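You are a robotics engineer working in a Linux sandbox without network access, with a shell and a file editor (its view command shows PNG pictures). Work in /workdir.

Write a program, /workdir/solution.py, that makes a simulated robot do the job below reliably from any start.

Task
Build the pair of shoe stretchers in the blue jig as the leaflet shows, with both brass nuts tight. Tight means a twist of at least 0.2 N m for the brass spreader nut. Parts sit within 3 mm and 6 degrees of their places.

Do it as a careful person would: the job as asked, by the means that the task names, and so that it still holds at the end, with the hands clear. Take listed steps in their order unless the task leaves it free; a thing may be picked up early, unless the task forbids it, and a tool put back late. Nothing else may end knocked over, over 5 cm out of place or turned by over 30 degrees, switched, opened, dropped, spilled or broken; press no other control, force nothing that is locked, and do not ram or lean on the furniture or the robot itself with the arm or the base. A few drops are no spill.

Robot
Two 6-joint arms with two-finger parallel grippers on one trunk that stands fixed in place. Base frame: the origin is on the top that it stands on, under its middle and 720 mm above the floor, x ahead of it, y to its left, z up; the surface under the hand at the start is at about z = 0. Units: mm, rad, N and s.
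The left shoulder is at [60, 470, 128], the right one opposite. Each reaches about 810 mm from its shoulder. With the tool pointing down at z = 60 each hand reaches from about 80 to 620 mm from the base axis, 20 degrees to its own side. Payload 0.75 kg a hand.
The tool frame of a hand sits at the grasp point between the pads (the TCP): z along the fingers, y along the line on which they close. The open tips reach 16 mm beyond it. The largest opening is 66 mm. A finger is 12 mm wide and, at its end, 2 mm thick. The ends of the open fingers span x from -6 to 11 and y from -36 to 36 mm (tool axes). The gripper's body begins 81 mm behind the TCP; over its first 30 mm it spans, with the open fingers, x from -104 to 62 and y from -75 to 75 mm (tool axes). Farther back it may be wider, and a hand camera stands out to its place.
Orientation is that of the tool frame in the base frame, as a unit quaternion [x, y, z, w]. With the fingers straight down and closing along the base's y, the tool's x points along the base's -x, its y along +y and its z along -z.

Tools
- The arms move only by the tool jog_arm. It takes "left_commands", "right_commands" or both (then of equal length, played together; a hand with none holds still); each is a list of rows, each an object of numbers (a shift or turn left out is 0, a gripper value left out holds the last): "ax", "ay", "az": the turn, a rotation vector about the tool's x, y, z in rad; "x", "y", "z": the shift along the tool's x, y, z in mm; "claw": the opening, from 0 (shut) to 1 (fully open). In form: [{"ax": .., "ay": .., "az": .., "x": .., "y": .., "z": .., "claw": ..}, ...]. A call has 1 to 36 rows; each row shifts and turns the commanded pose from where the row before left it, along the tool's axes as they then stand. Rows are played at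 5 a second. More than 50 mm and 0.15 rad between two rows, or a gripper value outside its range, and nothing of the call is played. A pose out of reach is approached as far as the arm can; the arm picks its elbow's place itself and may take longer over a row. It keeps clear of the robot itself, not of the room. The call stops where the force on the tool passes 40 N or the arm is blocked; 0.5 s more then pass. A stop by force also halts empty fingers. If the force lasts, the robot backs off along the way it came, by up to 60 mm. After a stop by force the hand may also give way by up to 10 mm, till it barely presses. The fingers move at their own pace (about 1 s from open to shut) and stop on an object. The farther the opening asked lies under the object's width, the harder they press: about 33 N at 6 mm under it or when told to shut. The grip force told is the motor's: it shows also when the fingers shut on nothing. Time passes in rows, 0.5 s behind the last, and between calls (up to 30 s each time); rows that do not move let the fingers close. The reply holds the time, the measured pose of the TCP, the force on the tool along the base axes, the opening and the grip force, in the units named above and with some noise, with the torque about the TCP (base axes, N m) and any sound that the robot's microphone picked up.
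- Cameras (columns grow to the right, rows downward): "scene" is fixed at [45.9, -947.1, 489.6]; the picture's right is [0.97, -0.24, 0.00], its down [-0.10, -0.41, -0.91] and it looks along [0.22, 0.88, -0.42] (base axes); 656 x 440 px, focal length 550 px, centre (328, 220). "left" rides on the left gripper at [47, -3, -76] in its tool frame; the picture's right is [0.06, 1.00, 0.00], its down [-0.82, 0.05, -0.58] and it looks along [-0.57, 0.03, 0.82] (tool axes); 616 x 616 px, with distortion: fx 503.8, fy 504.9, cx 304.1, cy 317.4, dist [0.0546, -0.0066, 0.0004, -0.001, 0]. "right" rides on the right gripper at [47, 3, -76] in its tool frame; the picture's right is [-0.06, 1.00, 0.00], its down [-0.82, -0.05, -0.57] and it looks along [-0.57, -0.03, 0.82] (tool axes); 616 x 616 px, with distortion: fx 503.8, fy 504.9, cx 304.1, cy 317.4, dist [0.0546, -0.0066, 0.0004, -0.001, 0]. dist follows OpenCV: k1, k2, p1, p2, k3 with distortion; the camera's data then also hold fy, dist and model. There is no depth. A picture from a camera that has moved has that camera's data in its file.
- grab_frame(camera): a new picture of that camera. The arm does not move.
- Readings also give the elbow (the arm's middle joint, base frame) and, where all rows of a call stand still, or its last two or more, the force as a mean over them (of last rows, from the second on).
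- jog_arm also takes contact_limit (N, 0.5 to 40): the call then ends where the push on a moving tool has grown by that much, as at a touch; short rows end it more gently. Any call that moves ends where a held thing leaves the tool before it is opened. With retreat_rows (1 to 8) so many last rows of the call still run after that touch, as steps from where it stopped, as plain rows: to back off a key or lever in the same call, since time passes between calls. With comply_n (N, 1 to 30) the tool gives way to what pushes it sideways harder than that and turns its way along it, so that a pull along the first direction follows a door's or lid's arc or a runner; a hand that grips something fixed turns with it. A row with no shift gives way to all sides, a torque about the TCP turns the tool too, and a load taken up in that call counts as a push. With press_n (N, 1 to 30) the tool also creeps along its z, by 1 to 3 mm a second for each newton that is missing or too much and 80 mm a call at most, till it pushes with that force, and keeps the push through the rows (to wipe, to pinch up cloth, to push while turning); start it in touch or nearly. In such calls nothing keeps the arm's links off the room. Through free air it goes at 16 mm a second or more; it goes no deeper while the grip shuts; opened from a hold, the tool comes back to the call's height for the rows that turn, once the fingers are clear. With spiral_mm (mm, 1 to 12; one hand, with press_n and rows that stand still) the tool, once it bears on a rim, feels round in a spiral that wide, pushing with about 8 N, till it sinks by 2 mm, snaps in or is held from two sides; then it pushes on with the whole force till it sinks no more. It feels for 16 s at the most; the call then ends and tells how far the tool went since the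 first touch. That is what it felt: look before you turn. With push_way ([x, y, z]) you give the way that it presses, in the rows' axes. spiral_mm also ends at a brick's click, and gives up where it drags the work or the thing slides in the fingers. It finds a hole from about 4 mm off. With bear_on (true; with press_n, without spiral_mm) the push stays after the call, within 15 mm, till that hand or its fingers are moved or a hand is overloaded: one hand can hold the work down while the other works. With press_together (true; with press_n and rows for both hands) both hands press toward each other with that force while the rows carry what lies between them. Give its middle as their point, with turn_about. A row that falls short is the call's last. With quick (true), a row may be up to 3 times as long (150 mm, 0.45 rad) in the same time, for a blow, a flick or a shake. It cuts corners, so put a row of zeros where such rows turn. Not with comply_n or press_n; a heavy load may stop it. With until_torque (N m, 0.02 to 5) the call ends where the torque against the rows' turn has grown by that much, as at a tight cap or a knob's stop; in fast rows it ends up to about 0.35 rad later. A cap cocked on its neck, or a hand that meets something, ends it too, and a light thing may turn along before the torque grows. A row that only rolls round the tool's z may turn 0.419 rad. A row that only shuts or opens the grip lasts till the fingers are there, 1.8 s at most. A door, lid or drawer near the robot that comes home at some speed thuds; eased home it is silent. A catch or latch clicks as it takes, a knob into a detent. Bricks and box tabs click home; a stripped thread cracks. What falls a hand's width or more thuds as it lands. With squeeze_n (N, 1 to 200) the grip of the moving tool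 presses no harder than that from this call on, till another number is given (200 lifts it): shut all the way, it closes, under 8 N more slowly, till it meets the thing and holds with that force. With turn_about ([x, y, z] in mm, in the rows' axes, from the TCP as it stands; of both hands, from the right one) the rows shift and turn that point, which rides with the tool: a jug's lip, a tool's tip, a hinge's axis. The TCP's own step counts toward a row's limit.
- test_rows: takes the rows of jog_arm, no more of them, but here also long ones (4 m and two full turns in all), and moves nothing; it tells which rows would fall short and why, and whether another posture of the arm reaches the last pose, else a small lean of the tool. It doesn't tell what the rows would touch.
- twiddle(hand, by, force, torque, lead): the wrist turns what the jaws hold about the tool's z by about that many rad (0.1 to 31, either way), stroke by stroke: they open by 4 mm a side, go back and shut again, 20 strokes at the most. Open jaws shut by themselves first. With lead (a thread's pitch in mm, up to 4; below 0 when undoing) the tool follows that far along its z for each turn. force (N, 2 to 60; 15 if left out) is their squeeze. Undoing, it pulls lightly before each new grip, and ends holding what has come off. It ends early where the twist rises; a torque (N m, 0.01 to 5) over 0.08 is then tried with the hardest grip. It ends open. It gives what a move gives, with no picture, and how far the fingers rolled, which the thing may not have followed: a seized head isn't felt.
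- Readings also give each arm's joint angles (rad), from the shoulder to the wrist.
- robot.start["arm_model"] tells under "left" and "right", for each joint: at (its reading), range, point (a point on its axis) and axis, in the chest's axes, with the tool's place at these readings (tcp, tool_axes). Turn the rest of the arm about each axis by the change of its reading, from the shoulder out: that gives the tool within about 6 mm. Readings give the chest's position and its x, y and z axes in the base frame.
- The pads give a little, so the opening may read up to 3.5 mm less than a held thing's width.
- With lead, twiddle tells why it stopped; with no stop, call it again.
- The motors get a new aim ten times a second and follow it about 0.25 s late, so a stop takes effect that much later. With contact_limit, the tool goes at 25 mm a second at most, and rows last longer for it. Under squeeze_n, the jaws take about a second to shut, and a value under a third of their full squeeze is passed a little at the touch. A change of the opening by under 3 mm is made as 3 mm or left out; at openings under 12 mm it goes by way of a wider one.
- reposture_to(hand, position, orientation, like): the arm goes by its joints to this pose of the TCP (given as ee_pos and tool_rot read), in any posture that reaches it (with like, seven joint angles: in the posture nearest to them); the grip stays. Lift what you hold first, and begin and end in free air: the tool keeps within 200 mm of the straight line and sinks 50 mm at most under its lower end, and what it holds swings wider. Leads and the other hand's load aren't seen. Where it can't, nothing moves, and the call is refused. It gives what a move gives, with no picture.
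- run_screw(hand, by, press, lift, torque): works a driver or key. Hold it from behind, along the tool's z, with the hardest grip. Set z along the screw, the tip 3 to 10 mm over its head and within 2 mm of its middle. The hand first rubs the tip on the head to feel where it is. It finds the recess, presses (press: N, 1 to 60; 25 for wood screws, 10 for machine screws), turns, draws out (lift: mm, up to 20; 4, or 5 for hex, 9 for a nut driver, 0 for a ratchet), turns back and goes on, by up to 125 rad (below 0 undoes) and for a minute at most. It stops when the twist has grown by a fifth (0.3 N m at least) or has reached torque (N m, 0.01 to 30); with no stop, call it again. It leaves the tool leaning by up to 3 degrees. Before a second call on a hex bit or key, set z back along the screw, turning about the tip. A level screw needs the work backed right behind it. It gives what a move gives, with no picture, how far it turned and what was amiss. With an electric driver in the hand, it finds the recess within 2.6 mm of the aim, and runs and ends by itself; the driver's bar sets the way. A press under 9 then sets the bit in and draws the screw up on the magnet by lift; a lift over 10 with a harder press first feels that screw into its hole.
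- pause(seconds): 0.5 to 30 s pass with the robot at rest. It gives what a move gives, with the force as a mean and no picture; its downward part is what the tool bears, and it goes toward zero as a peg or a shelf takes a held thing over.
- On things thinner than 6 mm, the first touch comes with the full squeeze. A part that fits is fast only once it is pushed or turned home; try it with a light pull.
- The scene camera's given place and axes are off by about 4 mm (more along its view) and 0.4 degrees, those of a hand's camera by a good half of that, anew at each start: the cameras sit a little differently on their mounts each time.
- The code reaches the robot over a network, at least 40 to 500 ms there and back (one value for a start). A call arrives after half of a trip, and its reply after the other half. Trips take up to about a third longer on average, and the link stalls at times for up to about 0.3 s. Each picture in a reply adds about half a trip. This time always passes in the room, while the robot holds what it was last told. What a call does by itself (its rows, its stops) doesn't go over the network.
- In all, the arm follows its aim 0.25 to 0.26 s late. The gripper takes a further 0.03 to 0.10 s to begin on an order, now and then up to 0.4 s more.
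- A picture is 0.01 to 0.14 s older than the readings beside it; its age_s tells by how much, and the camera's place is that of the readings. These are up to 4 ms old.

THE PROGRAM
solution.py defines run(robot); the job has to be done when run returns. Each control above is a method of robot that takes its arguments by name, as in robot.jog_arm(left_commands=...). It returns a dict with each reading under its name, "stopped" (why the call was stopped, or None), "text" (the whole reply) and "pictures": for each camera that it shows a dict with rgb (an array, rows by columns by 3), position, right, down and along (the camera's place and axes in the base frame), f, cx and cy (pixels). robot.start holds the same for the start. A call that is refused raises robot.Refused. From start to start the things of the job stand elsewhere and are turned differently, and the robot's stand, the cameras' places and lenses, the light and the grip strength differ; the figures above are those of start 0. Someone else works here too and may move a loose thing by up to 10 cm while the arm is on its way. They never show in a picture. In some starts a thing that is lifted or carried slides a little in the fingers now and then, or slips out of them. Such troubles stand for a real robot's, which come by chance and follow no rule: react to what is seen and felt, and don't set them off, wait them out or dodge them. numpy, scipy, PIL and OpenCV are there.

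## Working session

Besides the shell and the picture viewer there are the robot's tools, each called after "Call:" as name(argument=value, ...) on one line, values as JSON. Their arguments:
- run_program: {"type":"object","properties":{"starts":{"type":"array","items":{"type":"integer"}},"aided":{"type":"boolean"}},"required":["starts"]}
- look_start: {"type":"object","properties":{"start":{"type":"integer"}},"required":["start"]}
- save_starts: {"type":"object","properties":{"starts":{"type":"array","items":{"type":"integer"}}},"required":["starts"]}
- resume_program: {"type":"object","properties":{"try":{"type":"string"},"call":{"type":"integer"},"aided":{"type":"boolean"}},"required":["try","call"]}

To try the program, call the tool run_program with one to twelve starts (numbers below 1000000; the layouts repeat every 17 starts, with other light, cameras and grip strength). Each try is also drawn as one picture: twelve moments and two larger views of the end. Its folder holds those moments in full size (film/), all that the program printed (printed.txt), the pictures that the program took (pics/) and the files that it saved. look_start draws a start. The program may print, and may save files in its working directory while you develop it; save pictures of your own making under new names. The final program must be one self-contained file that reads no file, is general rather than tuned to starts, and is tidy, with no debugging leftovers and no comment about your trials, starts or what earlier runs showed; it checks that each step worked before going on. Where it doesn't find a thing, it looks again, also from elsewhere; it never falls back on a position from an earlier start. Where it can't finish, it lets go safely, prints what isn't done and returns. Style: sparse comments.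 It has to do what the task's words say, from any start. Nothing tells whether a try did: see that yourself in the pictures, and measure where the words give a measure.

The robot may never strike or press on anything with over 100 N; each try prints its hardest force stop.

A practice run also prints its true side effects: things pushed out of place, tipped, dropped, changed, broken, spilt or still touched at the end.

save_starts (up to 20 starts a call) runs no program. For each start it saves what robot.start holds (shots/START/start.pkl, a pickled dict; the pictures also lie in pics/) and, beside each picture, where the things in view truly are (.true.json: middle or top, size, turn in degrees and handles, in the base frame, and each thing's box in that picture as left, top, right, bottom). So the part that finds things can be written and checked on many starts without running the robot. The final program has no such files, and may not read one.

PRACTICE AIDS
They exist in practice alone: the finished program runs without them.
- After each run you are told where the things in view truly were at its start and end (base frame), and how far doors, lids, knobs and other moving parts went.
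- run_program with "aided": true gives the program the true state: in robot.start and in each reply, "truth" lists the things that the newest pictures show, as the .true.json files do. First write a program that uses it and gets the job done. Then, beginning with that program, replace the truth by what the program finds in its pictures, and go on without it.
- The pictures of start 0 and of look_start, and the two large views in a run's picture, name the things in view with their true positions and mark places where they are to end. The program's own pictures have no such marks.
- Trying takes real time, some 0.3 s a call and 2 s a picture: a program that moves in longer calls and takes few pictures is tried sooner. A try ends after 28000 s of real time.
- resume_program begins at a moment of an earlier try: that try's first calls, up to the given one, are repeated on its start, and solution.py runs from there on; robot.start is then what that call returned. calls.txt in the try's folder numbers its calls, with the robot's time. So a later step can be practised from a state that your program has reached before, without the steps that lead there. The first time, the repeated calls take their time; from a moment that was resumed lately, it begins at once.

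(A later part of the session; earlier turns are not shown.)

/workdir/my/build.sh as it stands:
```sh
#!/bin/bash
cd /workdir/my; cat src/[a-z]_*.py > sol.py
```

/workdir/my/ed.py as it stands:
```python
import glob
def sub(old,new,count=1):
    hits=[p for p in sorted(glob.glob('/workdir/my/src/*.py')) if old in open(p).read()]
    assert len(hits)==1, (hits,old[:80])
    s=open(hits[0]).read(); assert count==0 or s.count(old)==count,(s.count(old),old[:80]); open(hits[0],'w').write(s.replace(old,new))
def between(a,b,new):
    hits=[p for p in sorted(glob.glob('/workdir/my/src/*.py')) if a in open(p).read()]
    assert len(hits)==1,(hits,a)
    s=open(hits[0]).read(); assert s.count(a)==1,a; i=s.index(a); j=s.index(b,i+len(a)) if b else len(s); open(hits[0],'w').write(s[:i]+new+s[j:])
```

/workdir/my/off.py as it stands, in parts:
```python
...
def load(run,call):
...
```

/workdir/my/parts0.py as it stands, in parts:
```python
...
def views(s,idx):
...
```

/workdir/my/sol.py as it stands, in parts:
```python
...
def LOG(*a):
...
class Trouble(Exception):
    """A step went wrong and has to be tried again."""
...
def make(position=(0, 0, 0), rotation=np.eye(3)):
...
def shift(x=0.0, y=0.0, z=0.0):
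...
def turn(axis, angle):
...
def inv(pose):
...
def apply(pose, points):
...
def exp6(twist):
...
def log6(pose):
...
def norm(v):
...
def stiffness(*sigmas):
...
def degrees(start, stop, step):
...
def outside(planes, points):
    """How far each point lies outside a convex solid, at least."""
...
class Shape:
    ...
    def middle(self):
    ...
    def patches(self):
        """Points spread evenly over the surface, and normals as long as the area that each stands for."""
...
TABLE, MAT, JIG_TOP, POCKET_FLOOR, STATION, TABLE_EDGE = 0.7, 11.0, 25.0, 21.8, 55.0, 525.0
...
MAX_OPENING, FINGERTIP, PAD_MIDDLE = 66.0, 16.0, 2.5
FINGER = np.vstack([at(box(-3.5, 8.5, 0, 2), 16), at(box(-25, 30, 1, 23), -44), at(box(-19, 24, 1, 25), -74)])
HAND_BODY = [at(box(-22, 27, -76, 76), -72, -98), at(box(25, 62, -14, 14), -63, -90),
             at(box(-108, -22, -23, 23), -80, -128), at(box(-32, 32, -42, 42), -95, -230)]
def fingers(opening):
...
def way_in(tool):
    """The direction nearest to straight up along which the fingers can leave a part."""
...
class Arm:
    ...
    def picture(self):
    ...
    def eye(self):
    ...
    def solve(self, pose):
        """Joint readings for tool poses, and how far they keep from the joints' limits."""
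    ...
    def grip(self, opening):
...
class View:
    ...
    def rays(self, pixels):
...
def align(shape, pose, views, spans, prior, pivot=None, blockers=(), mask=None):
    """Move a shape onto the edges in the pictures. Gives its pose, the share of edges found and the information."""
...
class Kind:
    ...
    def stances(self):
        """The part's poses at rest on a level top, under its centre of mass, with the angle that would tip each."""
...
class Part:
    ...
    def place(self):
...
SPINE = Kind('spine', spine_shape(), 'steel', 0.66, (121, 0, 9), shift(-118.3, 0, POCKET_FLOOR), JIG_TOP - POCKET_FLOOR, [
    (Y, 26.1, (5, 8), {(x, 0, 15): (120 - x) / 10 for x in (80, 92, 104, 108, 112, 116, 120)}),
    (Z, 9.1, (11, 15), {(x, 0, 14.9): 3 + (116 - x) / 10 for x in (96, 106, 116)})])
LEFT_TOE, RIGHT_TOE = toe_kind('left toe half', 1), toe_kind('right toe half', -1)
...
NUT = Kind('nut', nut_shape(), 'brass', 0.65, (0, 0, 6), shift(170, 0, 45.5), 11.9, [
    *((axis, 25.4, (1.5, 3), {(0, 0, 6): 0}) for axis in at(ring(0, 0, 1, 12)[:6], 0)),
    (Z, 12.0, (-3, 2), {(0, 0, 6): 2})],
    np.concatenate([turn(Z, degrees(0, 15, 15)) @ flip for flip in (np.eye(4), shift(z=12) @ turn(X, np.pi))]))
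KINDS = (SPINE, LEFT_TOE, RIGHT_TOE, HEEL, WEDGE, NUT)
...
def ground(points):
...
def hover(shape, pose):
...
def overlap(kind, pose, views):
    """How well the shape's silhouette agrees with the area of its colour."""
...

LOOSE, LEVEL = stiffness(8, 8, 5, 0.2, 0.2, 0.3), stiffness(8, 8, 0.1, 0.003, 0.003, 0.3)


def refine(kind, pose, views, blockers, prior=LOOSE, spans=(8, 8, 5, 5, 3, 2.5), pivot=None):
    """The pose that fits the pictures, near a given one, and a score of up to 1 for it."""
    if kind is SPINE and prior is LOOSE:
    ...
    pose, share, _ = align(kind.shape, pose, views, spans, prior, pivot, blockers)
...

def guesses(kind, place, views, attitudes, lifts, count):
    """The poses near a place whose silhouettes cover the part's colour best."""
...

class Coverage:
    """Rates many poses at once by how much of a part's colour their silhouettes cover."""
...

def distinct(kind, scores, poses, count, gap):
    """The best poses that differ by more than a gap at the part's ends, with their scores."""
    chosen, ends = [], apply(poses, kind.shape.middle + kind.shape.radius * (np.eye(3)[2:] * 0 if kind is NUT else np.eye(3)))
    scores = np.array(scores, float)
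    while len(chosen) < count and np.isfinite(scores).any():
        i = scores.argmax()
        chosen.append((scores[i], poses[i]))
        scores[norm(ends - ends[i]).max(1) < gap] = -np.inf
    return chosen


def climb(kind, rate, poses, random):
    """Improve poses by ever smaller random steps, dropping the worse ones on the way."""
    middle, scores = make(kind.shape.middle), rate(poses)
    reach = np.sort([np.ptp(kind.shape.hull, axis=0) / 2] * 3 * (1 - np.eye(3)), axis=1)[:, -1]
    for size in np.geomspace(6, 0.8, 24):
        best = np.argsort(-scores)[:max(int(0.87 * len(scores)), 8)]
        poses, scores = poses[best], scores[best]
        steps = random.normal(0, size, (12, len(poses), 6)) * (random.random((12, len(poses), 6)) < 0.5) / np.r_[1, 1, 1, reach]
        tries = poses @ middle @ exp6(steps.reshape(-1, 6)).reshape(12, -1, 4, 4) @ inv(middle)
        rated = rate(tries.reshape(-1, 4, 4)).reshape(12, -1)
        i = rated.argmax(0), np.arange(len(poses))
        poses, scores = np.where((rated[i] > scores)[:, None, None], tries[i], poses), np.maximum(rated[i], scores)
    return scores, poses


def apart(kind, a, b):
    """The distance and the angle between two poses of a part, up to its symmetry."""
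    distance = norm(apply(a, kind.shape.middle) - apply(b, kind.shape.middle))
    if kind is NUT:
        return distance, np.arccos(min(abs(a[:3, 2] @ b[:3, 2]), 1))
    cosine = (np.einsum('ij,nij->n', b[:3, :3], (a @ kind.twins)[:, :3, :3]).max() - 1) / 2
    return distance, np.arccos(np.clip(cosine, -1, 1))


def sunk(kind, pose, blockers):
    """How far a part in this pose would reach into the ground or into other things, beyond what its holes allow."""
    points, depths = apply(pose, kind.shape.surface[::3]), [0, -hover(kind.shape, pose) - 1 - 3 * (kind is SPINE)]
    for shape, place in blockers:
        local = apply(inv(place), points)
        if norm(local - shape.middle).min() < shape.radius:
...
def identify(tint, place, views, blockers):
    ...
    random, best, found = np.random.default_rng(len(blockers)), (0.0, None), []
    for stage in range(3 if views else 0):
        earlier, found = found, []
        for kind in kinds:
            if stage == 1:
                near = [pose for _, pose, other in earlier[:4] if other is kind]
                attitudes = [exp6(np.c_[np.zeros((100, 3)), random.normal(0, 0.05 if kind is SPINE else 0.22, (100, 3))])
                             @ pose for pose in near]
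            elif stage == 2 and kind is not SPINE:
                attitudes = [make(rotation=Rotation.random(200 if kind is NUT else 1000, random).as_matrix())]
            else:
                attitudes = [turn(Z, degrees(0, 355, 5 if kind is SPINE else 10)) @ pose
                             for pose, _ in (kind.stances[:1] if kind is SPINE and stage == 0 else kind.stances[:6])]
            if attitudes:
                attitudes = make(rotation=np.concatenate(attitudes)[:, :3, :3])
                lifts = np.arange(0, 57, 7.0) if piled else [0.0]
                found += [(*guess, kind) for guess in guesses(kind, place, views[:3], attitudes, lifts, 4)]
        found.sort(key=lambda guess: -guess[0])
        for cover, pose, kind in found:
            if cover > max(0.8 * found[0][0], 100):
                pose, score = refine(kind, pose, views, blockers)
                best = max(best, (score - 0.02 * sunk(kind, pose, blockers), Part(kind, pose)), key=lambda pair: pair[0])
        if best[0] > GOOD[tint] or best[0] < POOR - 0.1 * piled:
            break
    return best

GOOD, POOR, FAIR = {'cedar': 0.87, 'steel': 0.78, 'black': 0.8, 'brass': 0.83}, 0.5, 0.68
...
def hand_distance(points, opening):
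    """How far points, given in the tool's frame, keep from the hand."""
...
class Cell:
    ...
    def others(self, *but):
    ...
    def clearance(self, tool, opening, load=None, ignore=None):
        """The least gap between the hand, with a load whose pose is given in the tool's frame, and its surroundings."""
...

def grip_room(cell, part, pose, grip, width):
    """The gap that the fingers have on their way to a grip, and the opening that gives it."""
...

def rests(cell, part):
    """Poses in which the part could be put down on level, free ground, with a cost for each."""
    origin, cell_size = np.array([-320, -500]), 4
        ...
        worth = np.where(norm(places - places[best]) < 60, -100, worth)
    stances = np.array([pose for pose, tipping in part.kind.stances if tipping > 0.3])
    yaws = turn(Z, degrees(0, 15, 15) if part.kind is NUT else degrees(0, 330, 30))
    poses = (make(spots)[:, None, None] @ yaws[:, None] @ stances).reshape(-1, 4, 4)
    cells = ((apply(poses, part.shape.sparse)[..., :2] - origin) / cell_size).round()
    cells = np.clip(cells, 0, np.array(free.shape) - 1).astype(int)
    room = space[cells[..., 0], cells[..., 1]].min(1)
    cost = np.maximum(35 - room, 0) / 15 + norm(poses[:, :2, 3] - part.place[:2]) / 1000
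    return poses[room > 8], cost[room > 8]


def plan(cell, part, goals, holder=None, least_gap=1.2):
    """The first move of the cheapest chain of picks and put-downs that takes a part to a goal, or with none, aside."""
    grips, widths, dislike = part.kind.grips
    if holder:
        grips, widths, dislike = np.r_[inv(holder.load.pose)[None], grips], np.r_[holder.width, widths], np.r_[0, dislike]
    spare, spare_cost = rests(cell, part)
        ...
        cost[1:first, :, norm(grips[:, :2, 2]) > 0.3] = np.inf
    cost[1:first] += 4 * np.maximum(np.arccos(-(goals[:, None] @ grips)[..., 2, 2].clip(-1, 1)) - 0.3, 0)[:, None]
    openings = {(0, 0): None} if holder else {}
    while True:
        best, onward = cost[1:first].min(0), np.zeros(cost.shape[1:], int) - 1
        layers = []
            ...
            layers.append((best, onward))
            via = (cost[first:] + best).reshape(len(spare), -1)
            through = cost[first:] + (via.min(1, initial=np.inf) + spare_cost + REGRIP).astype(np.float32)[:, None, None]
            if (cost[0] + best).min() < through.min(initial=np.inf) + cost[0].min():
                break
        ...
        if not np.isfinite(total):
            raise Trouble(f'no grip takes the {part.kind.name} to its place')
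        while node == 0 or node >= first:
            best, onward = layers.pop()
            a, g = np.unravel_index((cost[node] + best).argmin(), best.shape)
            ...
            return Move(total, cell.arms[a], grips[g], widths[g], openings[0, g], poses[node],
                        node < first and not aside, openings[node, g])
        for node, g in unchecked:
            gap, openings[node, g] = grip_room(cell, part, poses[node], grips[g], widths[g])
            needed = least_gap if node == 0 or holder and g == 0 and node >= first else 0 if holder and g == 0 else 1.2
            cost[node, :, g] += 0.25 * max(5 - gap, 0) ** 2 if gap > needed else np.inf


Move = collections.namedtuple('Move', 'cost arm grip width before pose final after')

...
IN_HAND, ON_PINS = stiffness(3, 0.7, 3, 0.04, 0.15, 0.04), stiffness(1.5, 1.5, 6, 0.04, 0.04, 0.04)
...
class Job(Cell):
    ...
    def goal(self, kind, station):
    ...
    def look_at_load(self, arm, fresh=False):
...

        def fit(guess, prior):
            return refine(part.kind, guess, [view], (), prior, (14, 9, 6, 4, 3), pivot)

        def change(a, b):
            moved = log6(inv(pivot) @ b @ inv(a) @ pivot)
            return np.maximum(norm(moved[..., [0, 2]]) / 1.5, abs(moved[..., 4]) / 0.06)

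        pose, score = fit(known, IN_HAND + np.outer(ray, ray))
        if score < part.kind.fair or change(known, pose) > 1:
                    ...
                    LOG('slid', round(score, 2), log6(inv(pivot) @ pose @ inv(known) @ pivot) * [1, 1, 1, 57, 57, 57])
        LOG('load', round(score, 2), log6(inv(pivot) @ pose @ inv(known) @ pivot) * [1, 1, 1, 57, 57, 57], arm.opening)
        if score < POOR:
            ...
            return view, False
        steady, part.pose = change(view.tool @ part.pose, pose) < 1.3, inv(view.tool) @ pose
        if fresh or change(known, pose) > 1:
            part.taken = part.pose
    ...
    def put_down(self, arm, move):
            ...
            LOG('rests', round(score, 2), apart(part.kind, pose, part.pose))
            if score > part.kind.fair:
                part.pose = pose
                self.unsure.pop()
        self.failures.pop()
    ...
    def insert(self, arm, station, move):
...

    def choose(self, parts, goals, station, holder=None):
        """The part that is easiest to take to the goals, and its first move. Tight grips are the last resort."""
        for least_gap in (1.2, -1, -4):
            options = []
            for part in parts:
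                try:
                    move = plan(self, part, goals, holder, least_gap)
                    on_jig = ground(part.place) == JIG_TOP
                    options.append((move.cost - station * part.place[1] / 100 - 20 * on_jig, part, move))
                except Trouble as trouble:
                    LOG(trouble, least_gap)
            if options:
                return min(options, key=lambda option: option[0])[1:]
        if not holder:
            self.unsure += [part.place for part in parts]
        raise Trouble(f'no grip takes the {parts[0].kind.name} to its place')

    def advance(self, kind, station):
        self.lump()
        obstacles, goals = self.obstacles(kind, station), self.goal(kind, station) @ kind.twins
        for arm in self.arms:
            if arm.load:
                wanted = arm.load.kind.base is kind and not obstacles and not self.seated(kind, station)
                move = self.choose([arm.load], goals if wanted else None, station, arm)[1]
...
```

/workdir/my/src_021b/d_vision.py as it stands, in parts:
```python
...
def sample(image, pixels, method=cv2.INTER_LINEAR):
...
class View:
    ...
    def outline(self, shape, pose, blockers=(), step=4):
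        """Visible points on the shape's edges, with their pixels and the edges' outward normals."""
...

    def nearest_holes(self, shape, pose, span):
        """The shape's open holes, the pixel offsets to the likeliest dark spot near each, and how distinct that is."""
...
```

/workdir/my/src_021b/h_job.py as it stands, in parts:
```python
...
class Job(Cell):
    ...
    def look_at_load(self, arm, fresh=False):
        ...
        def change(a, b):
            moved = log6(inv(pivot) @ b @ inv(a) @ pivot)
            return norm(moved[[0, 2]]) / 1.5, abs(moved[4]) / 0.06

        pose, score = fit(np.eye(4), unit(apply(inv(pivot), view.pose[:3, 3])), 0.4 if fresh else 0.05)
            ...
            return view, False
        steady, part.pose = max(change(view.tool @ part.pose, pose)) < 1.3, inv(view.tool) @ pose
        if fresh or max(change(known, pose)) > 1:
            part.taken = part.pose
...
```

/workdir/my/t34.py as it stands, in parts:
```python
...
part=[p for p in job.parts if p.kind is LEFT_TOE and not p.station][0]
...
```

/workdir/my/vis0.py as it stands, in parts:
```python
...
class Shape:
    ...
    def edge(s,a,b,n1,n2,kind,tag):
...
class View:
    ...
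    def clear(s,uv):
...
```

```bash
cd /workdir/my; cat > e10.py <<'EOF'
from ed import *
between("        pose, score = fit(known, IN_HAND + np.outer(ray, ray))", "        LOG('load'", '''        pose, score = fit(known, IN_HAND + np.outer(ray, ray), 14)
        angle, x, z = np.mgrid[-20:21, -13:14, -13:14].reshape(3, -1)
        poses = pivot @ make(np.c_[x, 0 * x, z]) @ turn(Y, angle * min(1.8 / part.shape.radius, 0.05)) @ inv(pivot) @ known
        slid = [fit(guess, IN_HAND, 9) for _, guess in distinct(part.kind, view.contour(part.shape, known, poses), poses, 12, 2.5)]
        other, better = max(slid + [fit(pose, IN_HAND, 9)], key=lambda option: option[1] - 0.004 * max(change(pose, option[0])))
        if better - 0.004 * max(change(pose, other)) > score + (0.03 if change(known, pose)[0] < 1 else -0.02):
            LOG('slid', round(score, 2), round(better, 2), log6(inv(pivot) @ other @ inv(pose) @ pivot) * [1, 1, 1, 57, 57, 57])
            pose, score = other, better
''')
sub('''        def fit(guess, prior):
            return refine(part.kind, guess, [view], (), prior, (14, 9, 6, 4, 3), pivot)
''','''        def fit(guess, prior, span):
            return refine(part.kind, guess, [view], (), prior, (span, 7, 4, 3), pivot)
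''')
sub('''            return np.maximum(norm(moved[..., [0, 2]]) / 1.5, abs(moved[..., 4]) / 0.06)
''','''            return norm(moved[[0, 2]]) / 1.5, abs(moved[4]) / 0.06
''')
sub("change(view.tool @ part.pose, pose) < 1.3","max(change(view.tool @ part.pose, pose)) < 1.3")
sub("if fresh or change(known, pose) > 1:","if fresh or max(change(known, pose)) > 1:")
sub('''    def nearest_holes(self''','''    def contour(self, shape, pose, others):
        """For many poses near a given one, how well the shape's edges lie on edges in the picture."""
        points, _, normals = self.outline(shape, pose, step=14)
        dy, dx = np.gradient(cv2.GaussianBlur(np.sqrt(self.image.astype(np.float32)), (0, 0), 2), axis=(0, 1))
        ways = np.round(np.arctan2(normals[:, 1], normals[:, 0]) / np.pi * 12) % 12
        seen, total = np.float32(inv(self.pose) @ others @ inv(pose)), np.zeros(len(others))
        for way in np.unique(ways):
            edges = np.tanh(4 * norm(dx * np.cos(way * np.pi / 12) + dy * np.sin(way * np.pi / 12)), dtype=np.float32)
            local = apply(seen, np.float32(points[ways == way]))
            pixels = local[..., :2] * (self.focal / np.maximum(local[..., 2:], 5)) + self.centre
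            total += sample((edges - cv2.GaussianBlur(edges, (0, 0), 12)) * self.free, pixels).sum(1)
        return total

    def nearest_holes(self''')
between("    for stage in range(3 if views else 0):", "        if best[0] > GOOD[tint] or", '''    for stage in range(3 if views else 0):
        earlier, found, rolled = found, [], stage == 2 and tint == 'steel'
        for kind in kinds:
            near = [pose for _, pose, other in earlier[:4] if other is kind]
            if stage == 0:
                attitudes = [turn(Z, degrees(0, 355, 5 if kind is SPINE else 10)) @ pose
                             for pose, _ in kind.stances[:1 if kind is SPINE else 6]]
            elif stage == 1:
                attitudes = [exp6(np.c_[np.zeros((100, 3)), random.normal(0, 0.05 if kind is SPINE else 0.22, (100, 3))])
                             @ pose for pose in near]
            else:
                attitudes = [make(rotation=Rotation.random(200 if kind is NUT else 1000, random).as_matrix())]
            if rolled:
                found = [(*guess, kind) for guess in rolled_spines(near, place, views[:3], random)]
            elif attitudes:
                attitudes = make(rotation=np.concatenate(attitudes)[:, :3, :3])
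                lifts = np.arange(0, 57, 7.0) if piled else [0.0]
                found += [(*guess, kind) for guess in guesses(kind, place, views[:3], attitudes, lifts, 4)]
        found.sort(key=lambda guess: -guess[0])
        for cover, pose, kind in found:
            if cover > max(0.8 * found[0][0], 100):
                pose, score = refine(kind, pose, views, blockers, *((LOOSE.copy(), (5, 5, 3, 2.5)) if rolled else ()))
                best = max(best, (score - 0.02 * sunk(kind, pose, blockers), Part(kind, pose)), key=lambda pair: pair[0])
''')
EOF
python3 e10.py; ./build.sh; grep -n "sample(" src/d_vision.py | head -3; python3 - <<'EOF'
import cv2, numpy as np
try:
    cv2.remap(np.zeros((616,616),np.float32),np.zeros((40000,5),np.float32),np.zeros((40000,5),np.float32),1); print('ok')
except Exception as e: print(str(e)[-200:])
print(41*27*27)
EOF
python3 t34.py 2>&1 | head -30
```

```text
13:def sample(image, pixels, method=cv2.INTER_LINEAR):
65:        light = np.log(sample(self.image, self.project(points)) + np.float32(4))
70:        tones, behind = self.tones(points), sample(self.known, self.project(points), cv2.INTER_NEAREST)
CV(4.12.0) /io/opencv/modules/imgproc/src/imgwarp.cpp:1713: error: (-215:Assertion failed) dst.cols < SHRT_MAX && dst.rows < SHRT_MAX && src.cols < SHRT_MAX && src.rows < SHRT_MAX in function 'remap'

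29889
[[  -0.17   -0.94    0.28  137.09]
 [  -0.95    0.23    0.21 -132.  ]
 [  -0.27   -0.24   -0.93   57.38]
 [   0.      0.      0.      1.  ]]
1643 [  0 232]
336 [(np.float64(32.8), np.int64(252), np.float64(0.24)), (np.float64(33.4), np.int64(0), np.float64(0.93)), (np.float64(37.7), np.int64(0), np.float64(0.83)), (np.float64(44.5), np.int64(84), np.float64(0.49))]
32.8 199 [8.91 8.9  8.9  8.9  7.31 7.16 6.53 5.93]
33.4 0 []
37.7 0 []
44.5 33 [-18.02 -18.19 -18.59 -18.68 -18.77 -18.83 -19.01 -19.65]
[(array([0., 1., 0.]), np.float64(0.79)), (array([0., 0., 1.]), np.float64(0.79)), (array([-0.2 , -0.64, -0.74]), np.float64(0.19)), (array([-0.15, -0.98, -0.15]), np.float64(0.12)), (array([1., 0., 0.]), np.float64(0.31))]
244
[707 707] [(np.float64(32.8), np.int64(426), np.int64(0)), (np.float64(33.4), np.int64(143), np.int64(0)), (np.float64(37.7), np.int64(70), np.int64(0)), (np.float64(44.5), np.int64(68), np.int64(0))]
[[ 0.84 -0.   -0.54 24.22]
 [ 0.01 -1.    0.02  0.17]
 [-0.54 -0.02 -0.84 -0.18]
 [ 0.    0.    0.    1.  ]] 0
2.8529110242117652
```

```bash
cd /workdir/my; cat > e11.py <<'EOF'
from ed import *
# spine search
sub("pose, score = refine(kind, pose, views, blockers, *((LOOSE.copy(), (5, 5, 3, 2.5)) if rolled else ()))",
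    "pose, score = refine(kind, pose, views, blockers, spans=(5, 5, 3, 2.5) if rolled else WIDE)")
between("def refine(", "def guesses(", '''def refine(kind, pose, views, blockers, prior=LOOSE, spans=WIDE, pivot=None):
    """The pose that fits the pictures, near a given one, and a score of up to 1 for it."""
    if kind is SPINE and prior is LOOSE and spans[0] > 5:
        pose, spans = align(kind.shape, pose, views, spans[:-2], LEVEL, blockers=blockers)[0], spans[-3:]
    pose, share, _ = align(kind.shape, pose, views, spans, prior, pivot, blockers)
    return pose, (share + overlap(kind, pose, views)) / 2


''')
sub("LOOSE, LEVEL = stiffness(8, 8, 5, 0.2, 0.2, 0.3), stiffness(8, 8, 0.1, 0.003, 0.003, 0.3)",
    "LOOSE, LEVEL = stiffness(8, 8, 5, 0.2, 0.2, 0.3), stiffness(8, 8, 0.1, 0.003, 0.003, 0.3)\nWIDE = (8, 8, 5, 5, 3, 2.5)")
between("class Coverage:", "def apart(", '''def distinct(kind, scores, poses, count, gap):
    """The best poses that differ by more than a gap at the part's ends, with their scores."""
    chosen, ends = [], apply(poses, kind.shape.middle + kind.shape.radius * np.eye(3))
    scores = np.array(scores, float)
    while len(chosen) < count and np.isfinite(scores).any():
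        i = scores.argmax()
        chosen.append((scores[i], poses[i]))
        scores[norm(ends - ends[i]).max(1) < gap] = -np.inf
    return chosen


def rolled_spines(level, place, views, random):
    """Like guesses, for a spine that is rolled or propped up: level poses, rolled and improved by random steps."""
    shape, maps = SPINE.shape, []
    for view in views:
        pixels = np.stack(np.meshgrid(*[np.arange(0, n, 2.0) for n in view.size]), -1)
        distance = norm(place - view.pose[:3, 3])
        evidence = view.evidence(view.pose[:3, 3] + view.rays(pixels) * distance, 'steel')
        maps.append(cv2.GaussianBlur(evidence, (0, 0), 0.6 * view.focal / distance) * distance ** 2)

    def covered(poses):
        total = 0
        for view, evidence in zip(views, maps):
            seen = np.float32(inv(view.pose) @ poses)
            points, normals = apply(seen, shape.patches[0]), shape.patches[1] @ np.swapaxes(seen[:, :3, :3], 1, 2)
            depth = np.maximum(points[..., 2], 50)
            area = np.maximum(-np.einsum('npk,npk->np', points, normals), 0) / (depth * depth * depth)
            total += (area * sample(evidence, (points[..., :2] * (view.focal / depth)[..., None] + view.centre) / 2)).sum(1)
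        return total

    axis = shift(103, 0, 15)
    poses = np.concatenate([pose @ axis @ turn(Z, flip) @ turn(X, degrees(0, 340, 20)) @ inv(axis)
                            for pose in level[:3] for flip in (0, np.pi)])
    poses[:, 2, 3] -= hover(shape, poses)
    scores = covered(poses)
    for size in np.geomspace(6, 0.8, 24):
        best = np.argsort(-scores)[:max(int(0.87 * len(scores)), 8)]
        poses, scores, count = poses[best], scores[best], 12 * len(best)
        steps = random.normal(0, size, (count, 6)) * (random.random((count, 6)) < 0.5) / (1, 1, 1, 30, 103, 103)
        tries = poses @ axis @ exp6(steps).reshape(12, -1, 4, 4) @ inv(axis)
        rated = covered(tries.reshape(-1, 4, 4)).reshape(12, -1)
        i = rated.argmax(0), np.arange(len(poses))
        poses, scores = np.where((rated[i] > scores)[:, None, None], tries[i], poses), np.maximum(rated[i], scores)
    return distinct(SPINE, scores, poses, 5, 8)


''')
sub("        if best[0] > GOOD[tint] or best[0] < POOR - 0.1 * piled:", "        if best[0] > GOOD[tint] or best[0] < POOR - 0.1 * (piled or tint == 'steel'):")
# planner
between("def grip_room(", "def rests(", '''def grip_room(cell, part, pose, grip, width, held):
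    """The gap that the fingers have on their way to a grip or from it, and the opening that gives it."""
    tool, options = pose @ grip, []
    tools = make(np.outer((0, 8, 20, 45), way_in(tool))) @ tool
    own = apply(inv(tools) @ pose, part.shape.surface).reshape(-1, 3)
    for opening in np.minimum(width + np.array([6, 10, 18]), MAX_OPENING):
        inner = max(hand_distance(own, opening), 1.5 if held else -np.inf)
        gap = min(inner, *(cell.clearance(t, opening, ignore=part) for t in tools))
        options.append((gap + 0.1 * inner, gap, opening))
        if gap < inner - 0.5 and gap < options[0][1] - 0.3 or gap < 0 < inner:
            break
    return max(options)[1:]


def strain(cell, poses, grips, askew):
    """For each pose of a part, arm and grip, how awkward the arm's posture is."""
    cost = np.full((len(poses), 2, len(grips)), np.inf, np.float32)
    upward = np.einsum('nj,gjk->ngk', poses[:, 2, :3], grips[:, :3, :3])
    n, g = np.nonzero((upward[..., 2] < -0.55) & (np.abs(upward[..., 1]) < (0.77 if askew else 0.62)))
    tools = poses[n] @ grips[g]
    lowest = (tools[:, 2, :3] @ np.vstack([FINGER, FINGER * [1, -1, 1], *HAND_BODY]).T).min(1) + tools[:, 2, 3]
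    fine = lowest > ground(poses[n, :3, 3]).clip(max=MAT) - 11
    n, g, tools = n[fine], g[fine], tools[fine]
    awkward = 2 * np.arccos(-tools[:, 2, 2].clip(-1, 1)) ** 2
    for failed in cell.failures:
        near = np.exp(-(norm(tools[:, :3, 3] - failed[:3, 3]) / 20) ** 2)
        awkward += near * (0.5 + 3 * np.exp(-2 * ((tools - failed)[:, :3, :3] ** 2).sum((1, 2))))
    for a, arm in enumerate(cell.arms):
        q, margin = arm.solve(tools)
        margin = np.minimum(margin, arm.solve(shift(z=60) @ tools)[1] + 0.05)
        stretched = 40 * np.maximum(0.3 - margin, 0) ** 2 + 12 * np.maximum(1 - q[:, 2], 0) ** 2
        cost[n, a, g] = np.where(margin > 0.05, awkward + stretched, np.inf)
    return cost


''')
sub('''def rests(cell, part):
    """Poses in which the part could be put down on level, free ground, with a cost for each."""''',
'''def rests(cell, part, askew):
    """Poses in which the part could be put down on level, free ground, with a cost for each.

    Askew, it is let go on an edge, so that it tips over onto one of its broad faces.
    """''')
sub('''    stances = np.array([pose for pose, tipping in part.kind.stances if tipping > 0.3])
''','''    stances = np.array([pose for pose, tipping in part.kind.stances if tipping > (0.6 if askew else 0.3)])
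''')
sub('''    cells = ((apply(poses, part.shape.sparse)[..., :2] - origin) / cell_size).round()
''','''    cost = norm(poses[:, :2, 3] - part.place[:2]) / 1000
    if askew:
        i, (way, lean, lift) = cell.random.integers(len(poses), size=500), cell.random.random((3, 500)) * [[2 * np.pi], [1], [8]]
        pivots = make(apply(poses[i], part.shape.middle[None])[:, 0])
        poses, cost = pivots @ turn(Z, way) @ turn(X, lean) @ turn(Z, -way) @ inv(pivots) @ poses[i], cost[i] + 12 * lean ** 2 + lift / 5
        poses[:, 2, 3] += lift - hover(part.shape, poses)
    cells = ((apply(poses, part.shape.sparse)[..., :2] - origin) / cell_size).round()
''')
sub("    cost = np.maximum(35 - room, 0) / 15 + norm(poses[:, :2, 3] - part.place[:2]) / 1000\n    return poses[room > 8], cost[room > 8]",
    "    return poses[room > 8], (cost + np.maximum(35 - room, 0) / 15)[room > 8]")
between("def plan(", "    if holder:\n        cost[0] = np.inf", '''def plan(cell, part, goals, holder, least_gap, askew):
    """The first move of the cheapest chain of picks and put-downs that takes a part to a goal, or with none, aside."""
    grips, widths, dislike = part.kind.grips
    if holder:
        grips, widths, dislike = np.r_[inv(holder.load.pose)[None], grips], np.r_[holder.width, widths], np.r_[0, dislike]
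    (spare, spare_cost), aside, goal_cost = rests(cell, part, askew), goals is None or askew, 0
    if aside:
        best = np.argsort(spare_cost)[:None if askew else 150]
        goals, goal_cost, spare, spare_cost = spare[best], spare_cost[best, None], spare[:0], spare_cost[:0]
    poses, first = np.concatenate([part.pose[None], goals, spare]), 1 + len(goals)
    cost = strain(cell, poses, grips, askew) + dislike.astype(np.float32)
''')
sub("    cost[1:first] += 4 * np.maximum(np.arccos(-(goals[:, None] @ grips)[..., 2, 2].clip(-1, 1)) - 0.3, 0)[:, None]\n",
    "    lean = np.arccos(-np.clip(goals[:, 2, :3] @ grips[:, :3, 2].T, -1, 1))\n    cost[1:first] += (goal_cost if aside else 4 * np.maximum(lean - 0.3, 0))[:, None]\n")
sub("via = (cost[first:] + best).reshape(len(spare), -1)", "via = cost[first:] + best")
sub("via.min(1, initial=np.inf)", "via.min((1, 2))")
sub("best, onward = cost[1:first].min(0), np.zeros", "best, onward = cost[1:first].min(0, initial=np.inf), np.zeros")
sub("if (cost[0] + best).min() < through.min(initial=np.inf) + cost[0].min():", "if (cost[0] + best).min() <= through.min(initial=np.inf) + cost[0].min():")
sub("node < first and not aside, openings[node, g])", "node < first and not aside, askew, openings[node, g])")
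sub("'cost arm grip width before pose final after'", "'cost arm grip width before pose final askew after'")
sub("grip_room(cell, part, poses[node], grips[g], widths[g])", "grip_room(cell, part, poses[node], grips[g], widths[g], holder and g == 0)")
sub("needed = least_gap if node == 0 or holder and g == 0 and node >= first else 0 if holder and g == 0 else 1.2",
    "needed = least_gap if node == 0 or holder and g == 0 and (node >= first or aside) else 0 if holder and g == 0 else 1.2")
sub("            if score > part.kind.fair:\n                part.pose = pose\n                self.unsure.pop()", "            if score > part.kind.fair and not move.askew:\n                part.pose = pose\n                self.unsure.pop()")
between("    def choose(", "    def advance(", '''    def choose(self, parts, goals, station, holder=None):
        """The part that is easiest to take to the goals, and its first move.

        The last resorts are to tip it over, to take a neighbour out of the way, and a tight grip.
        """
        near = [other for other in self.others(*parts) if not holder and not other.station
                and any(outside(part.shape.envelope, apply(inv(part.pose), other.points)).min() < 25 for part in parts)]
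        for these, where, least_gap, askew in ((parts, goals, 1.2, False), (parts, goals, -1, False), (parts, None, 1.2, True),
                                               (near, None, 1.2, False), (parts, goals, -4, False), (parts, None, -4, True)):
            options = []
            for part in these:
                with contextlib.suppress(Trouble):
                    move = plan(self, part, where, holder, least_gap, askew)
                    on_jig = ground(part.place) == JIG_TOP
                    options.append((move.cost - station * part.place[1] / 100 - 20 * on_jig, part, move))
            if options:
                return min(options, key=lambda option: option[0])[1:]
            LOG('no plan', len(these), least_gap, askew)
        if not holder:
            self.unsure += [part.place for part in parts]
        raise Trouble(f'no grip takes the {parts[0].kind.name} to its place')

''')
EOF
python3 e11.py; ./build.sh; python3 - <<'EOF'
import sys; sys.path.insert(0,'/workdir/my')
from off import *
for k in KINDS: print(k.name,len(k.grips[0]),[(s[2,:3].round(2).tolist(),round(float(t),2)) for s,t in k.stances])
EOF
```

```text
spine 358 [([0.0, 0.0, 1.0], 1.26), ([0.11, -0.98, -0.17], 0.29), ([0.11, 0.98, -0.17], 0.29), ([-0.79, 0.0, -0.61], 0.06)]
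left toe half 1643 [([0.0, 1.0, 0.0], 0.79), ([0.0, 0.0, 1.0], 0.79), ([-0.2, -0.64, -0.74], 0.19), ([-0.15, -0.98, -0.15], 0.12), ([1.0, 0.0, 0.0], 0.31)]
right toe half 1643 [([0.0, -1.0, 0.0], 0.79), ([0.0, 0.0, 1.0], 0.79), ([-0.2, 0.64, -0.74], 0.19), ([-0.15, 0.98, -0.15], 0.12), ([1.0, 0.0, 0.0], 0.31)]
heel block 1200 [([0.0, 0.0, 1.0], 0.8), ([-0.0, 0.0, -1.0], 0.65), ([-0.02, -1.0, -0.01], 0.31), ([-0.02, 1.0, -0.01], 0.31), ([-1.0, 0.0, 0.0], 0.67), ([0.93, 0.37, -0.02], 0.02), ([0.93, -0.37, -0.02], 0.02)]
wedge 1008 [([-0.0, 0.0, -1.0], 0.98), ([1.0, 0.0, 0.0], 0.59), ([-1.0, 0.0, 0.0], 0.59), ([0.0, 0.8, 0.6], 0.56), ([0.0, -0.8, 0.6], 0.56), ([0.0, 0.0, 1.0], 0.38)]
nut 672 [([-0.0, 0.0, -1.0], 1.13), ([0.0, 0.0, 1.0], 1.13), ([1.0, 0.1, 0.0], 0.1), ([0.88, -0.47, 0.0], 0.1), ([0.63, 0.77, 0.0], 0.1), ([0.47, -0.88, 0.0], 0.1), ([0.1, 1.0, 0.0], 0.1), ([-0.1, -1.0, 0.0], 0.1), ([-0.47, 0.88, 0.0], 0.1), ([-0.63, -0.77, 0.0], 0.1), ([-0.88, 0.47, 0.0], 0.1), ([-0.96, -0.29, 0.0], 0.1)]
```

```bash
cd /workdir/my; sed -i 's/tipping > (0.6 if askew else 0.3)/tipping > (0.5 if askew else 0.3)/' src/g_plan.py; ./build.sh; cat > t40.py <<'EOF'
# planner over arbitrary resting attitudes
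from off import *
L=[]; sol.LOG=lambda *a:L.append(a)
rnd=np.random.default_rng(int(sys.argv[1])); N=int(sys.argv[2])
def fall(kind,pose):
    pts=kind.shape.hull-kind.weight_at; R=pose[:3,:3]; c=apply(pose,kind.weight_at)
    for it in range(400):
        P=pts@R.T; h=P[:,2].min(); w=np.exp(-(P[:,2]-h)/0.15); f=(P*w[:,None]).sum(0)/w.sum()
        t=np.cross(-f*[1,1,0],-Z); n=norm(t)
        if n<0.3: break
        R=Rotation.from_rotvec(t/n*min(0.01,n*0.002)).as_matrix()@R
    p=make(c,R)@make(-kind.weight_at); p[2,3]-=hover(kind.shape,p); return p
job=load('021_start28',270); job.failures=[]
for kind in [KINDS[int(i)] for i in sys.argv[3]]:
  for n in range(N):
    job=load('021_start28',270); job.failures=[]; job.random=rnd
    part=next(p for p in job.parts if p.kind is kind and (not p.station or kind is SPINE)); st=part.station or 1
    if kind is SPINE: job.parts=[p for p in job.parts if p is part or p.station!=st]; part.station=None
    keep=kind is LEFT_TOE and n==0
    while not keep:
        p=make((rnd.uniform(-200,140),rnd.uniform(-330,330),40),Rotation.random(None,rnd).as_matrix())@make(-kind.shape.middle)
        p=fall(kind,p); p=make(apply(p,kind.shape.middle))@exp6(np.r_[0,0,0,rnd.normal(0,.12,2)*(n%2),0])@make(-apply(p,kind.shape.middle))@p; p[2,3]-=hover(kind.shape,p)
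        pts=apply(p,kind.shape.surface)
        if ground(pts).max()<JIG_TOP and min(outside(pl,pts).min() for pl in job.furniture.solids)>10 and all(outside(o.shape.envelope,apply(inv(o.pose),pts)).min()>2 for o in job.others(part)): part.pose=p; break
    out=f'{kind.name[:5]} {part.place[:2].round()} up {part.pose[2,:3].round(1)}: '; t=time.time(); L.clear()
    goals=job.goal(kind,st)@kind.twins
    try:
      for i in range(7):
        who,m=job.choose([part],goals,st)
        if who is not part: out+=f'neighbour '; who.pose=m.pose; continue
        out+=f'{m.arm.name[0]}{m.width:.0f}/{m.cost:.0f}'
        if m.final: out+=' ok'; break
        part.pose=m.pose
        if m.askew: u=part.pose[2,:3]; part.pose=fall(kind,part.pose); out+=f' TIP {u.round(1)}>{part.pose[2,:3].round(1)}'
        out+=' - '
      else: out+='LOOP!!'
    except Trouble as e: out+='FAIL!!'
    print(out,'np',sum(a[0]=='no plan' for a in L),'%.0fs'%(time.time()-t),flush=True)
EOF
(python3 t40.py 0 14 103 > o1.txt 2>&1 &  python3 t40.py 1 14 245 > o2.txt 2>&1; wait); cat o1.txt o2.txt | sed 's/  */ /g; s/\[ /[/g; s/ \]/]/g' | cut -c1-150
```

```text
Still running in the background as job /tmp/bash_jobs.1000/c159aca2ea93 (pid 7379).
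```

```bash
cd /workdir/my; cat o1.txt o2.txt | sed 's/  */ /g; s/\[ /[/g; s/ \]/]/g' | cut -c1-150; ps aux | grep t40 | head
```

```text
left [118. -175.] up [-0.3 -0.2 -0.9]: r33/11 TIP [-0.5 0.7 -0.5]>[-0. 1. 0.] - r33/22 - l33/12 - l33/2 ok np 2 6s
left [-73. 282.] up [0. 1. 0.]: l33/22 - l33/11 - l33/2 ok np 0 4s
left [-137. -300.] up [-0.2 -0.9 -0.5]: r33/11 TIP [-0.5 -0.4 0.7]>[0. 0. 1.] - l33/3 ok np 2 2s
left [-183. 78.] up [0. 1. 0.1]: l33/21 - l33/12 - l33/2 ok np 0 4s
left [-185. 202.] up [-0.1 -1. -0.2]: l33/21 - l33/12 - l33/2 ok np 0 4s
left [47. -232.] up [0. -0.2 1.]: r33/9 - l33/2 ok np 0 2s
left [-18. 254.] up [0. 1. 0.]: l33/22 - l33/11 - l33/2 ok np 0 4s
left [-96. -300.] up [-0.3 -0.6 -0.7]: r33/11 TIP [-0.6 0.8 -0.2]>[0. 1. 0.] - r33/23 - r33/12 - l33/2 ok np 2 5s
left [-144. -316.] up [-0.2 -0.6 -0.7]: r33/12 TIP [0.1 0.7 -0.7]>[0. 1. 0.] - r33/30 - r33/23 - l33/12 - l33/2 ok np 2 10s
left [-102. -306.] up [-0.4 -0.7 -0.5]: r33/11 TIP [-0.6 -0.3 0.8]>[0. 0. 1.] - l33/2 ok np 2 2s
left [69. 182.] up [-0.2 -0.6 -0.7]: l33/11 TIP [-0.1 -0.6 0.8]>[0. 0. 1.] - l33/3 ok np 2 2s
left [-87. 305.] up [-0.1 -0.9 -0.4]: l44/30 - l33/11 - l33/2 ok np 1 4s
left [-177. -298.] up [-0.2 -0.6 -0.7]: r44/29 - r33/12 - l33/2 ok np 0 4s
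left [-106. 323.] up [0.1 -0.3 1.]: l33/2 ok np 0 1s
spine [-45. 254.] up [0.1 -1. -0.2]: l9/17 TIP [-0.4 -0.6 0.7]>[-0. 0. 1.] - l26/0 ok np 2 1s
spine [-104. 303.] up [0.1 -0.9 -0.5]: l9/20 TIP [-0.5 -0.6 0.7]>[0. -0. 1.] - l26/0 ok np 2 0s
spine [-185. 197.] up [0. -0. 1.]: l26/0 ok np 0 0s
spine [-65. -249.] up [-0.1 0. 1.]: r26/3 ok np 0 0s
spine [-160. -217.] up [0.1 1. -0.2]: r9/18 TIP [-0. 0.7 0.7]>[0. -0. 1.] - r26/3 ok np 2 1s
spine [-177. 98.] up [0. 0.9 -0.5]: l9/19 TIP [-0.3 0.6 0.8]>[-0. 0. 1.] - l26/0 ok np 2 0s
spine [-153. 333.] up [0. 0. 1.]: l26/0 ok np 0 0s
spine [-150. -246.] up [-0. -0.2 1.]: r26/3 ok np 0 0s
spine [2. 227.] up [0. -0. 1.]: l26/0 ok np 0 0s
spine [101. 233.] up [0.1 -0.1 1.]: l26/0 ok np 0 0s
spine [-183. 114.] up [-0. 0. 1.]: l26/0 ok np 0 0s
spine [106. 147.] up [0.2 1. -0.1]: l9/18 TIP [-0.4 0.5 0.8]>[-0. 0. 1.] - l26/0 ok np 2 0s
spine [-97. 197.] up [0.1 1. -0.2]: l9/19 TIP [-0.6 0.4 0.7]>[-0. 0. 1.] - l26/0 ok np 2 0s
spine [-175. -98.] up [0.3 -0.6 -0.7]: r9/22 TIP [-0.1 -0.7 0.7]>[-0. -0. 1.] - l26/1 ok np 2 0s
heel [-68. 273.] up [0. 0. -1.]: l45/13 - l45/4 ok np 0 1s
heel [-104. 141.] up [-1. -0.1 -0.1]: l45/5 ok np 0 0s
heel [9. 286.] up [-0. -1. -0.]: l55/13 - l45/0 ok np 0 1s
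heel [6. 250.] up [0. -0. -1.]: l45/13 - l45/4 ok np 0 1s
heel [-148. -274.] up [-0. -0. 1.]: r45/0 ok np 0 0s
heel [-142. 232.] up [0.2 -1. -0.1]: l42/14 - l45/4 ok np 0 1s
heel [-15. 154.] up [0. 0. -1.]: l45/15 - l45/4 ok np 0 1s
heel [41. 249.] up [-0.1 -1. -0.1]: l55/13 - l45/0 ok np 0 1s
heel [-104. 194.] up [-0. 0. 1.]: l45/0 ok np 0 0s
heel [19. 227.] up [-0. 0. 1.]: l45/0 ok np 0 0s
heel [-54. 280.] up [-0. 1. -0.]: l42/14 - l45/4 ok np 0 1s
heel [-137. -240.] up [-0. -1. 0.1]: r42/14 - r45/4 ok np 0 1s
heel [66. 237.] up [-0. -1. -0.]: l42/14 - l45/4 ok np 0 1s
heel [-116. -309.] up [0.1 -0.2 1.]: r45/0 ok np 0 0s
right [-29. 299.] up [0. -1. 0.]: l33/24 - l33/12 - l33/3 ok np 0 5s
right [-14. -313.] up [0.1 -1. 0.1]: r33/23 - r33/13 - l33/3 ok np 0 5s
right [93. 246.] up [-0.2 0.3 -0.9]: l33/9 TIP [0.3 -0.7 -0.6]>[0. -1. 0.] - r33/27 - l33/13 - l33/3 ok np 2 6s
right [-113. 285.] up [1. -0. 0.]: l33/13 - l33/3 ok np 0 3s
right [-135. -259.] up [-0.1 1. -0.2]: r33/10 TIP [0.1 0.7 0.7]>[-0. -0. 1.] - r33/4 ok np 2 2s
right [-103. 185.] up [-0.1 0.8 -0.6]: l44/26 - l33/12 - l33/3 ok np 0 4s
right [-26. 228.] up [-0. -0.1 1.]: l33/3 ok np 0 1s
right [65. -268.] up [-0.2 -1. 0.2]: r33/23 - r33/13 - l33/3 ok np 0 5s
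right [31. 290.] up [-0.1 1. -0.2]: l33/10 TIP [-0.2 0.6 0.7]>[0. -0. 1.] - l33/3 ok np 2 2s
right [39. -257.] up [0.1 -1. 0.1]: r33/22 - r33/13 - l33/3 ok np 0 5s
right [87. -279.] up [0. -0.8 0.7]: r44/27 - r33/13 - l33/3 ok np 0 5s
right [17. -302.] up [0.1 -1. -0.1]: r33/22 - r33/13 - l33/3 ok np 0 5s
right [-175. -231.] up [-0.2 0.9 -0.5]: r33/12 TIP [-0.1 0.7 0.7]>[-0. -0. 1.] - r33/4 ok np 2 2s
right [132. 266.] up [0.1 -1. 0.1]: l33/22 - l33/12 - l33/3 ok np 0 4s
wedge [-12. 318.] up [-1. 0. -0.]: l40/10 ok np 0 1s
wedge [-52. -313.] up [-0.2 -0.1 -1.]: r40/21 - r40/10 ok np 0 2s
wedge [-113. -330.] up [0. 0. -1.]: r30/1 TIP [0.1 0.2 -1.]>[0. -0. -1.] - l40/30 - l40/10 ok np 3 108s
wedge [-192. 7.] up [-1. -0.2 -0.1]: l40/17 - l40/10 ok np 0 3s
wedge [86. 298.] up [-0. -0. -1.]: l30/1 TIP [-0. -0. -1.]>[0. -0. -1.] - l30/1 TIP [0. -0. -1.]>[-0. -0. -1.] - l30/1 TIP [0. 0. -1.]>[0. 0. -1.] - l
wedge [-189. 20.] up [-1. -0. 0.1]: r40/17 - l40/10 ok np 0 3s
wedge [-161. 144.] up [-0. -0. -1.]: l40/19 - l40/10 ok np 0 2s
wedge [-33. 318.] up [-0.1 0.8 0.6]: l30/2 ok np 0 1s
wedge [136. 325.] up [0. -0.8 0.6]: l30/3 ok np 0 1s
wedge [58. -209.] up [0. 0. -1.]: r30/1 TIP [-0. 0. -1.]>[-0. -0. -1.] - r40/27 - r40/10 ok np 3 98s
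wedge [-136. 168.] up [0. -0. -1.]: l40/27 - l40/10 ok np 1 40s
wedge [-24. 142.] up [-0. -0. -1.]: l40/26 - l40/10 ok np 1 34s
wedge [-120. 292.] up [0. 0. 1.]: l30/1 ok np 0 1s
wedge [35. 256.] up [0. -0.9 0.5]: l30/3 ok np 0 1s
nut [73. -132.] up [-0.5 -0.9 -0.]: r25/10 TIP [-0.2 -0.4 0.9]>[-0. -0. 1.] - l25/1 ok np 2 1s
nut [-178. -232.] up [0.1 0. 1.]: r25/7 - l25/1 ok np 0 2s
nut [-115. -262.] up [0. 0. -1.]: r25/7 - l25/1 ok np 0 2s
nut [-168. 245.] up [0.1 0.2 -1.]: l25/1 ok np 0 0s
nut [17. 197.] up [-0.3 -1. 0.]: l25/4 TIP [-0.1 -0.2 1.]>[0. 0. 1.] - l25/1 ok np 2 2s
nut [28. -220.] up [-1. -0.2 -0.]: r25/4 TIP [-0.3 0.1 1.]>[0. -0. 1.] - r25/7 - l25/1 ok np 2 3s
nut [124. -271.] up [0.7 0.7 0.]: r25/6 TIP [0.2 0.1 -1.]>[-0. -0. -1.] - r25/7 - l25/1 ok np 2 2s
nut [127. -268.] up [0.9 0.3 -0.1]: r25/6 TIP [0.2 0.2 0.9]>[-0. -0. 1.] - l25/1 ok np 2 1s
nut [140. -226.] up [-0.6 -0.8 0.]: r12/15 TIP [-0.7 -0.1 0.7]>[0. 0. 1.] - l25/1 ok np 2 2s
nut [13. -130.] up [0.2 0.1 1.]: r25/8 - l25/1 ok np 0 2s
nut [125. 245.] up [0.9 -0.3 0.]: l25/6 TIP [0.1 0. -1.]>[-0. -0. -1.] - l25/1 ok np 2 1s
agent     7409  0.0  0.0   4320  2676 ?        S    10:37   0:00 grep t40
```

```bash
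cd /workdir/my; pkill -f t40.py; cat > e12.py <<'EOF'
from ed import *
between("def strain(", "    awkward = 2 *", '''def strain(cell, poses, grips, widths, askew):
    """For each pose of a part, arm and grip, how awkward the arm's posture is. The first pose may be on the board's edge."""
    cost = np.full((len(poses), 2, len(grips)), np.inf, np.float32)
    upward = np.einsum('nj,gjk->ngk', poses[:, 2, :3], grips[:, :3, :3])
    n, g = np.nonzero((upward[..., 2] < -0.55) & (np.abs(upward[..., 1]) < (0.77 if askew else 0.62)))
    tools = poses[n] @ grips[g]
    tips = (tools[:, 2, :3] @ np.vstack(fingers(6)).T).min(1) - np.abs(tools[:, 2, 1]) * widths[g] / 2
    lowest = np.minimum(tips, (tools[:, 2, :3] @ np.vstack(HAND_BODY).T).min(1)) + tools[:, 2, 3]
    fine = lowest > ground(poses[n, :3, 3]).clip(max=MAT) + np.where(n, 1.2, -12)
    n, g, tools = n[fine], g[fine], tools[fine]
''')
sub("strain(cell, poses, grips, askew)", "strain(cell, poses, grips, widths, askew)")
sub("        pivots = make(apply(poses[i]", "        cost += 3 * np.arccos(np.clip((poses[:, None] @ part.kind.twins)[..., 2, 2].max(1), -1, 1))\n        pivots = make(apply(poses[i]")
sub("    while True:\n        best, onward", "    while len(openings) < 400:\n        best, onward")
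sub("            raise Trouble(f'no grip takes the {part.kind.name} to its place')\n        while node", "            break\n        while node")
sub('''if gap > needed else np.inf
''','''if gap > needed else np.inf
    return None
''')
between("            options = []\n            for part in these:", "            if options:", '''            moves = [(part, plan(self, part, where, holder, least_gap, askew)) for part in these]
            options = [(move.cost - station * part.place[1] / 100 - 20 * (ground(part.place) == JIG_TOP), part, move)
                       for part, move in moves if move]
''')
EOF
python3 e12.py; ./build.sh; sed -i "s/    job=load('021_start28',270); job.failures=\[\]; job.random=rnd/    job=load(*(('021_start28',270) if kind in KINDS[:4] else ('021_start25',349))); job.failures=[]; job.random=rnd/" t40.py; ls ../runs/021_start25/ck | sort -n | tr '\n' ' '; grep -E "\] -- " ../runs/021_start25/log.txt | tail -14 | cut -c1-40 | tr '\n' ';'
```

```text
100.pkl 109.pkl 132.pkl 140.pkl 160.pkl 169.pkl 180.pkl 190.pkl 203.pkl 213.pkl 236.pkl 244.pkl 257.pkl 266.pkl 279.pkl 288.pkl 302.pkl 310.pkl 324.pkl 336.pkl 347.pkl 368.pkl 376.pkl 393.pkl 403.pkl 418.pkl 670.pkl 679.pkl 693.pkl [288 p94 t548] -- heel block 1;[302 p97 t571] -- heel block -1;[310 p99 t587] -- heel block -1;[324 p102 t613] -- heel block -1;[336 p105 t629] -- wedge 1;[347 p107 t654] -- wedge 1;[368 p114 t690] -- wedge -1;[376 p116 t702] -- wedge -1;[393 p120 t731] -- nut 1;[403 p122 t754] -- nut 1;[418 p126 t782] -- nut 1;[670 p138 t1043] -- nut -1;[679 p140 t1059] -- nut -1;[693 p144 t1080] -- nut -1;
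```

```bash
cd /workdir/my; sed -i "s/('021_start25',349)/('021_start25',336 if kind is WEDGE else 393)/" t40.py; (timeout 400 python3 t40.py 2 14 54 > o1.txt 2>&1 &  timeout 400 python3 t40.py 1 14 45 > o2.txt 2>&1; wait); cat o1.txt o2.txt | sed 's/  */ /g; s/\[ /[/g; s/ \]/]/g' | cut -c1-130 | grep -v "np 0 [012]s"
```

```text
nut [-111. -133.] up [0.4 -0.9 -0.]: r25/5 TIP [0.1 -0.3 -0.9]>[-0. 0. -1.] - l25/1 ok np 2 1s
nut [115. 250.] up [0.3 0.9 -0.1]: l25/15 - l25/1 ok np 1 1s
nut [-89. -204.] up [0.6 -0.8 0.]: r25/4 TIP [0.1 -0.2 1.]>[-0. 0. 1.] - r25/7 - l25/1 ok np 2 2s
nut [-166. -200.] up [0.2 -1. -0.]: r25/4 TIP [-0. -0.1 1.]>[0. 0. 1.] - l25/1 ok np 2 1s
nut [14. -269.] up [0.8 -0.6 -0.]: r25/4 TIP [0.2 -0.1 -1.]>[-0. 0. -1.] - r25/7 - l25/1 ok np 2 2s
nut [-180. -170.] up [-0.8 -0.6 0.]: r25/5 TIP [-0.4 -0.2 -0.9]>[0. 0. -1.] - r25/7 - l25/1 ok np 2 2s
wedge [-74. -323.] up [-0. 0.1 -1.]: r40/26 - r40/10 ok np 1 3s
wedge [99. 306.] up [-0. -0. -1.]: l30/10 TIP [-0. 0. -1.]>[0. -0. -1.] - r40/28 - r40/10 ok np 3 4s
wedge [92. 250.] up [0.1 0.2 -1.]: l40/25 - l40/10 ok np 1 3s
wedge [137. 172.] up [-0. -0. -1.]: l40/26 - l40/10 ok np 1 3s
nut [-68. 192.] up [-0.1 1. -0.]: l25/4 TIP [-0.1 0.2 -1.]>[0. -0. -1.] - l25/1 ok np 2 1s
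nut [118. 304.] up [-0.7 0.7 0.]: l25/5 TIP [-0.2 0.1 1.]>[0. -0. 1.] - l25/1 ok np 2 1s
nut [77. -157.] up [0.8 0.6 0.]: r25/4 TIP [0.4 0. -0.9]>[-0. -0. -1.] - r25/7 - l25/1 ok np 2 2s
nut [-27. -320.] up [1. -0.2 0.]: r25/4 TIP [0.3 -0. 1.]>[-0. 0. 1.] - l25/1 ok np 2 1s
nut [-107. -319.] up [0.5 -0.7 -0.5]: r25/3 TIP [0.2 -0.1 -1.]>[-0. 0. -1.] - r25/7 - l25/1 ok np 2 2s
```

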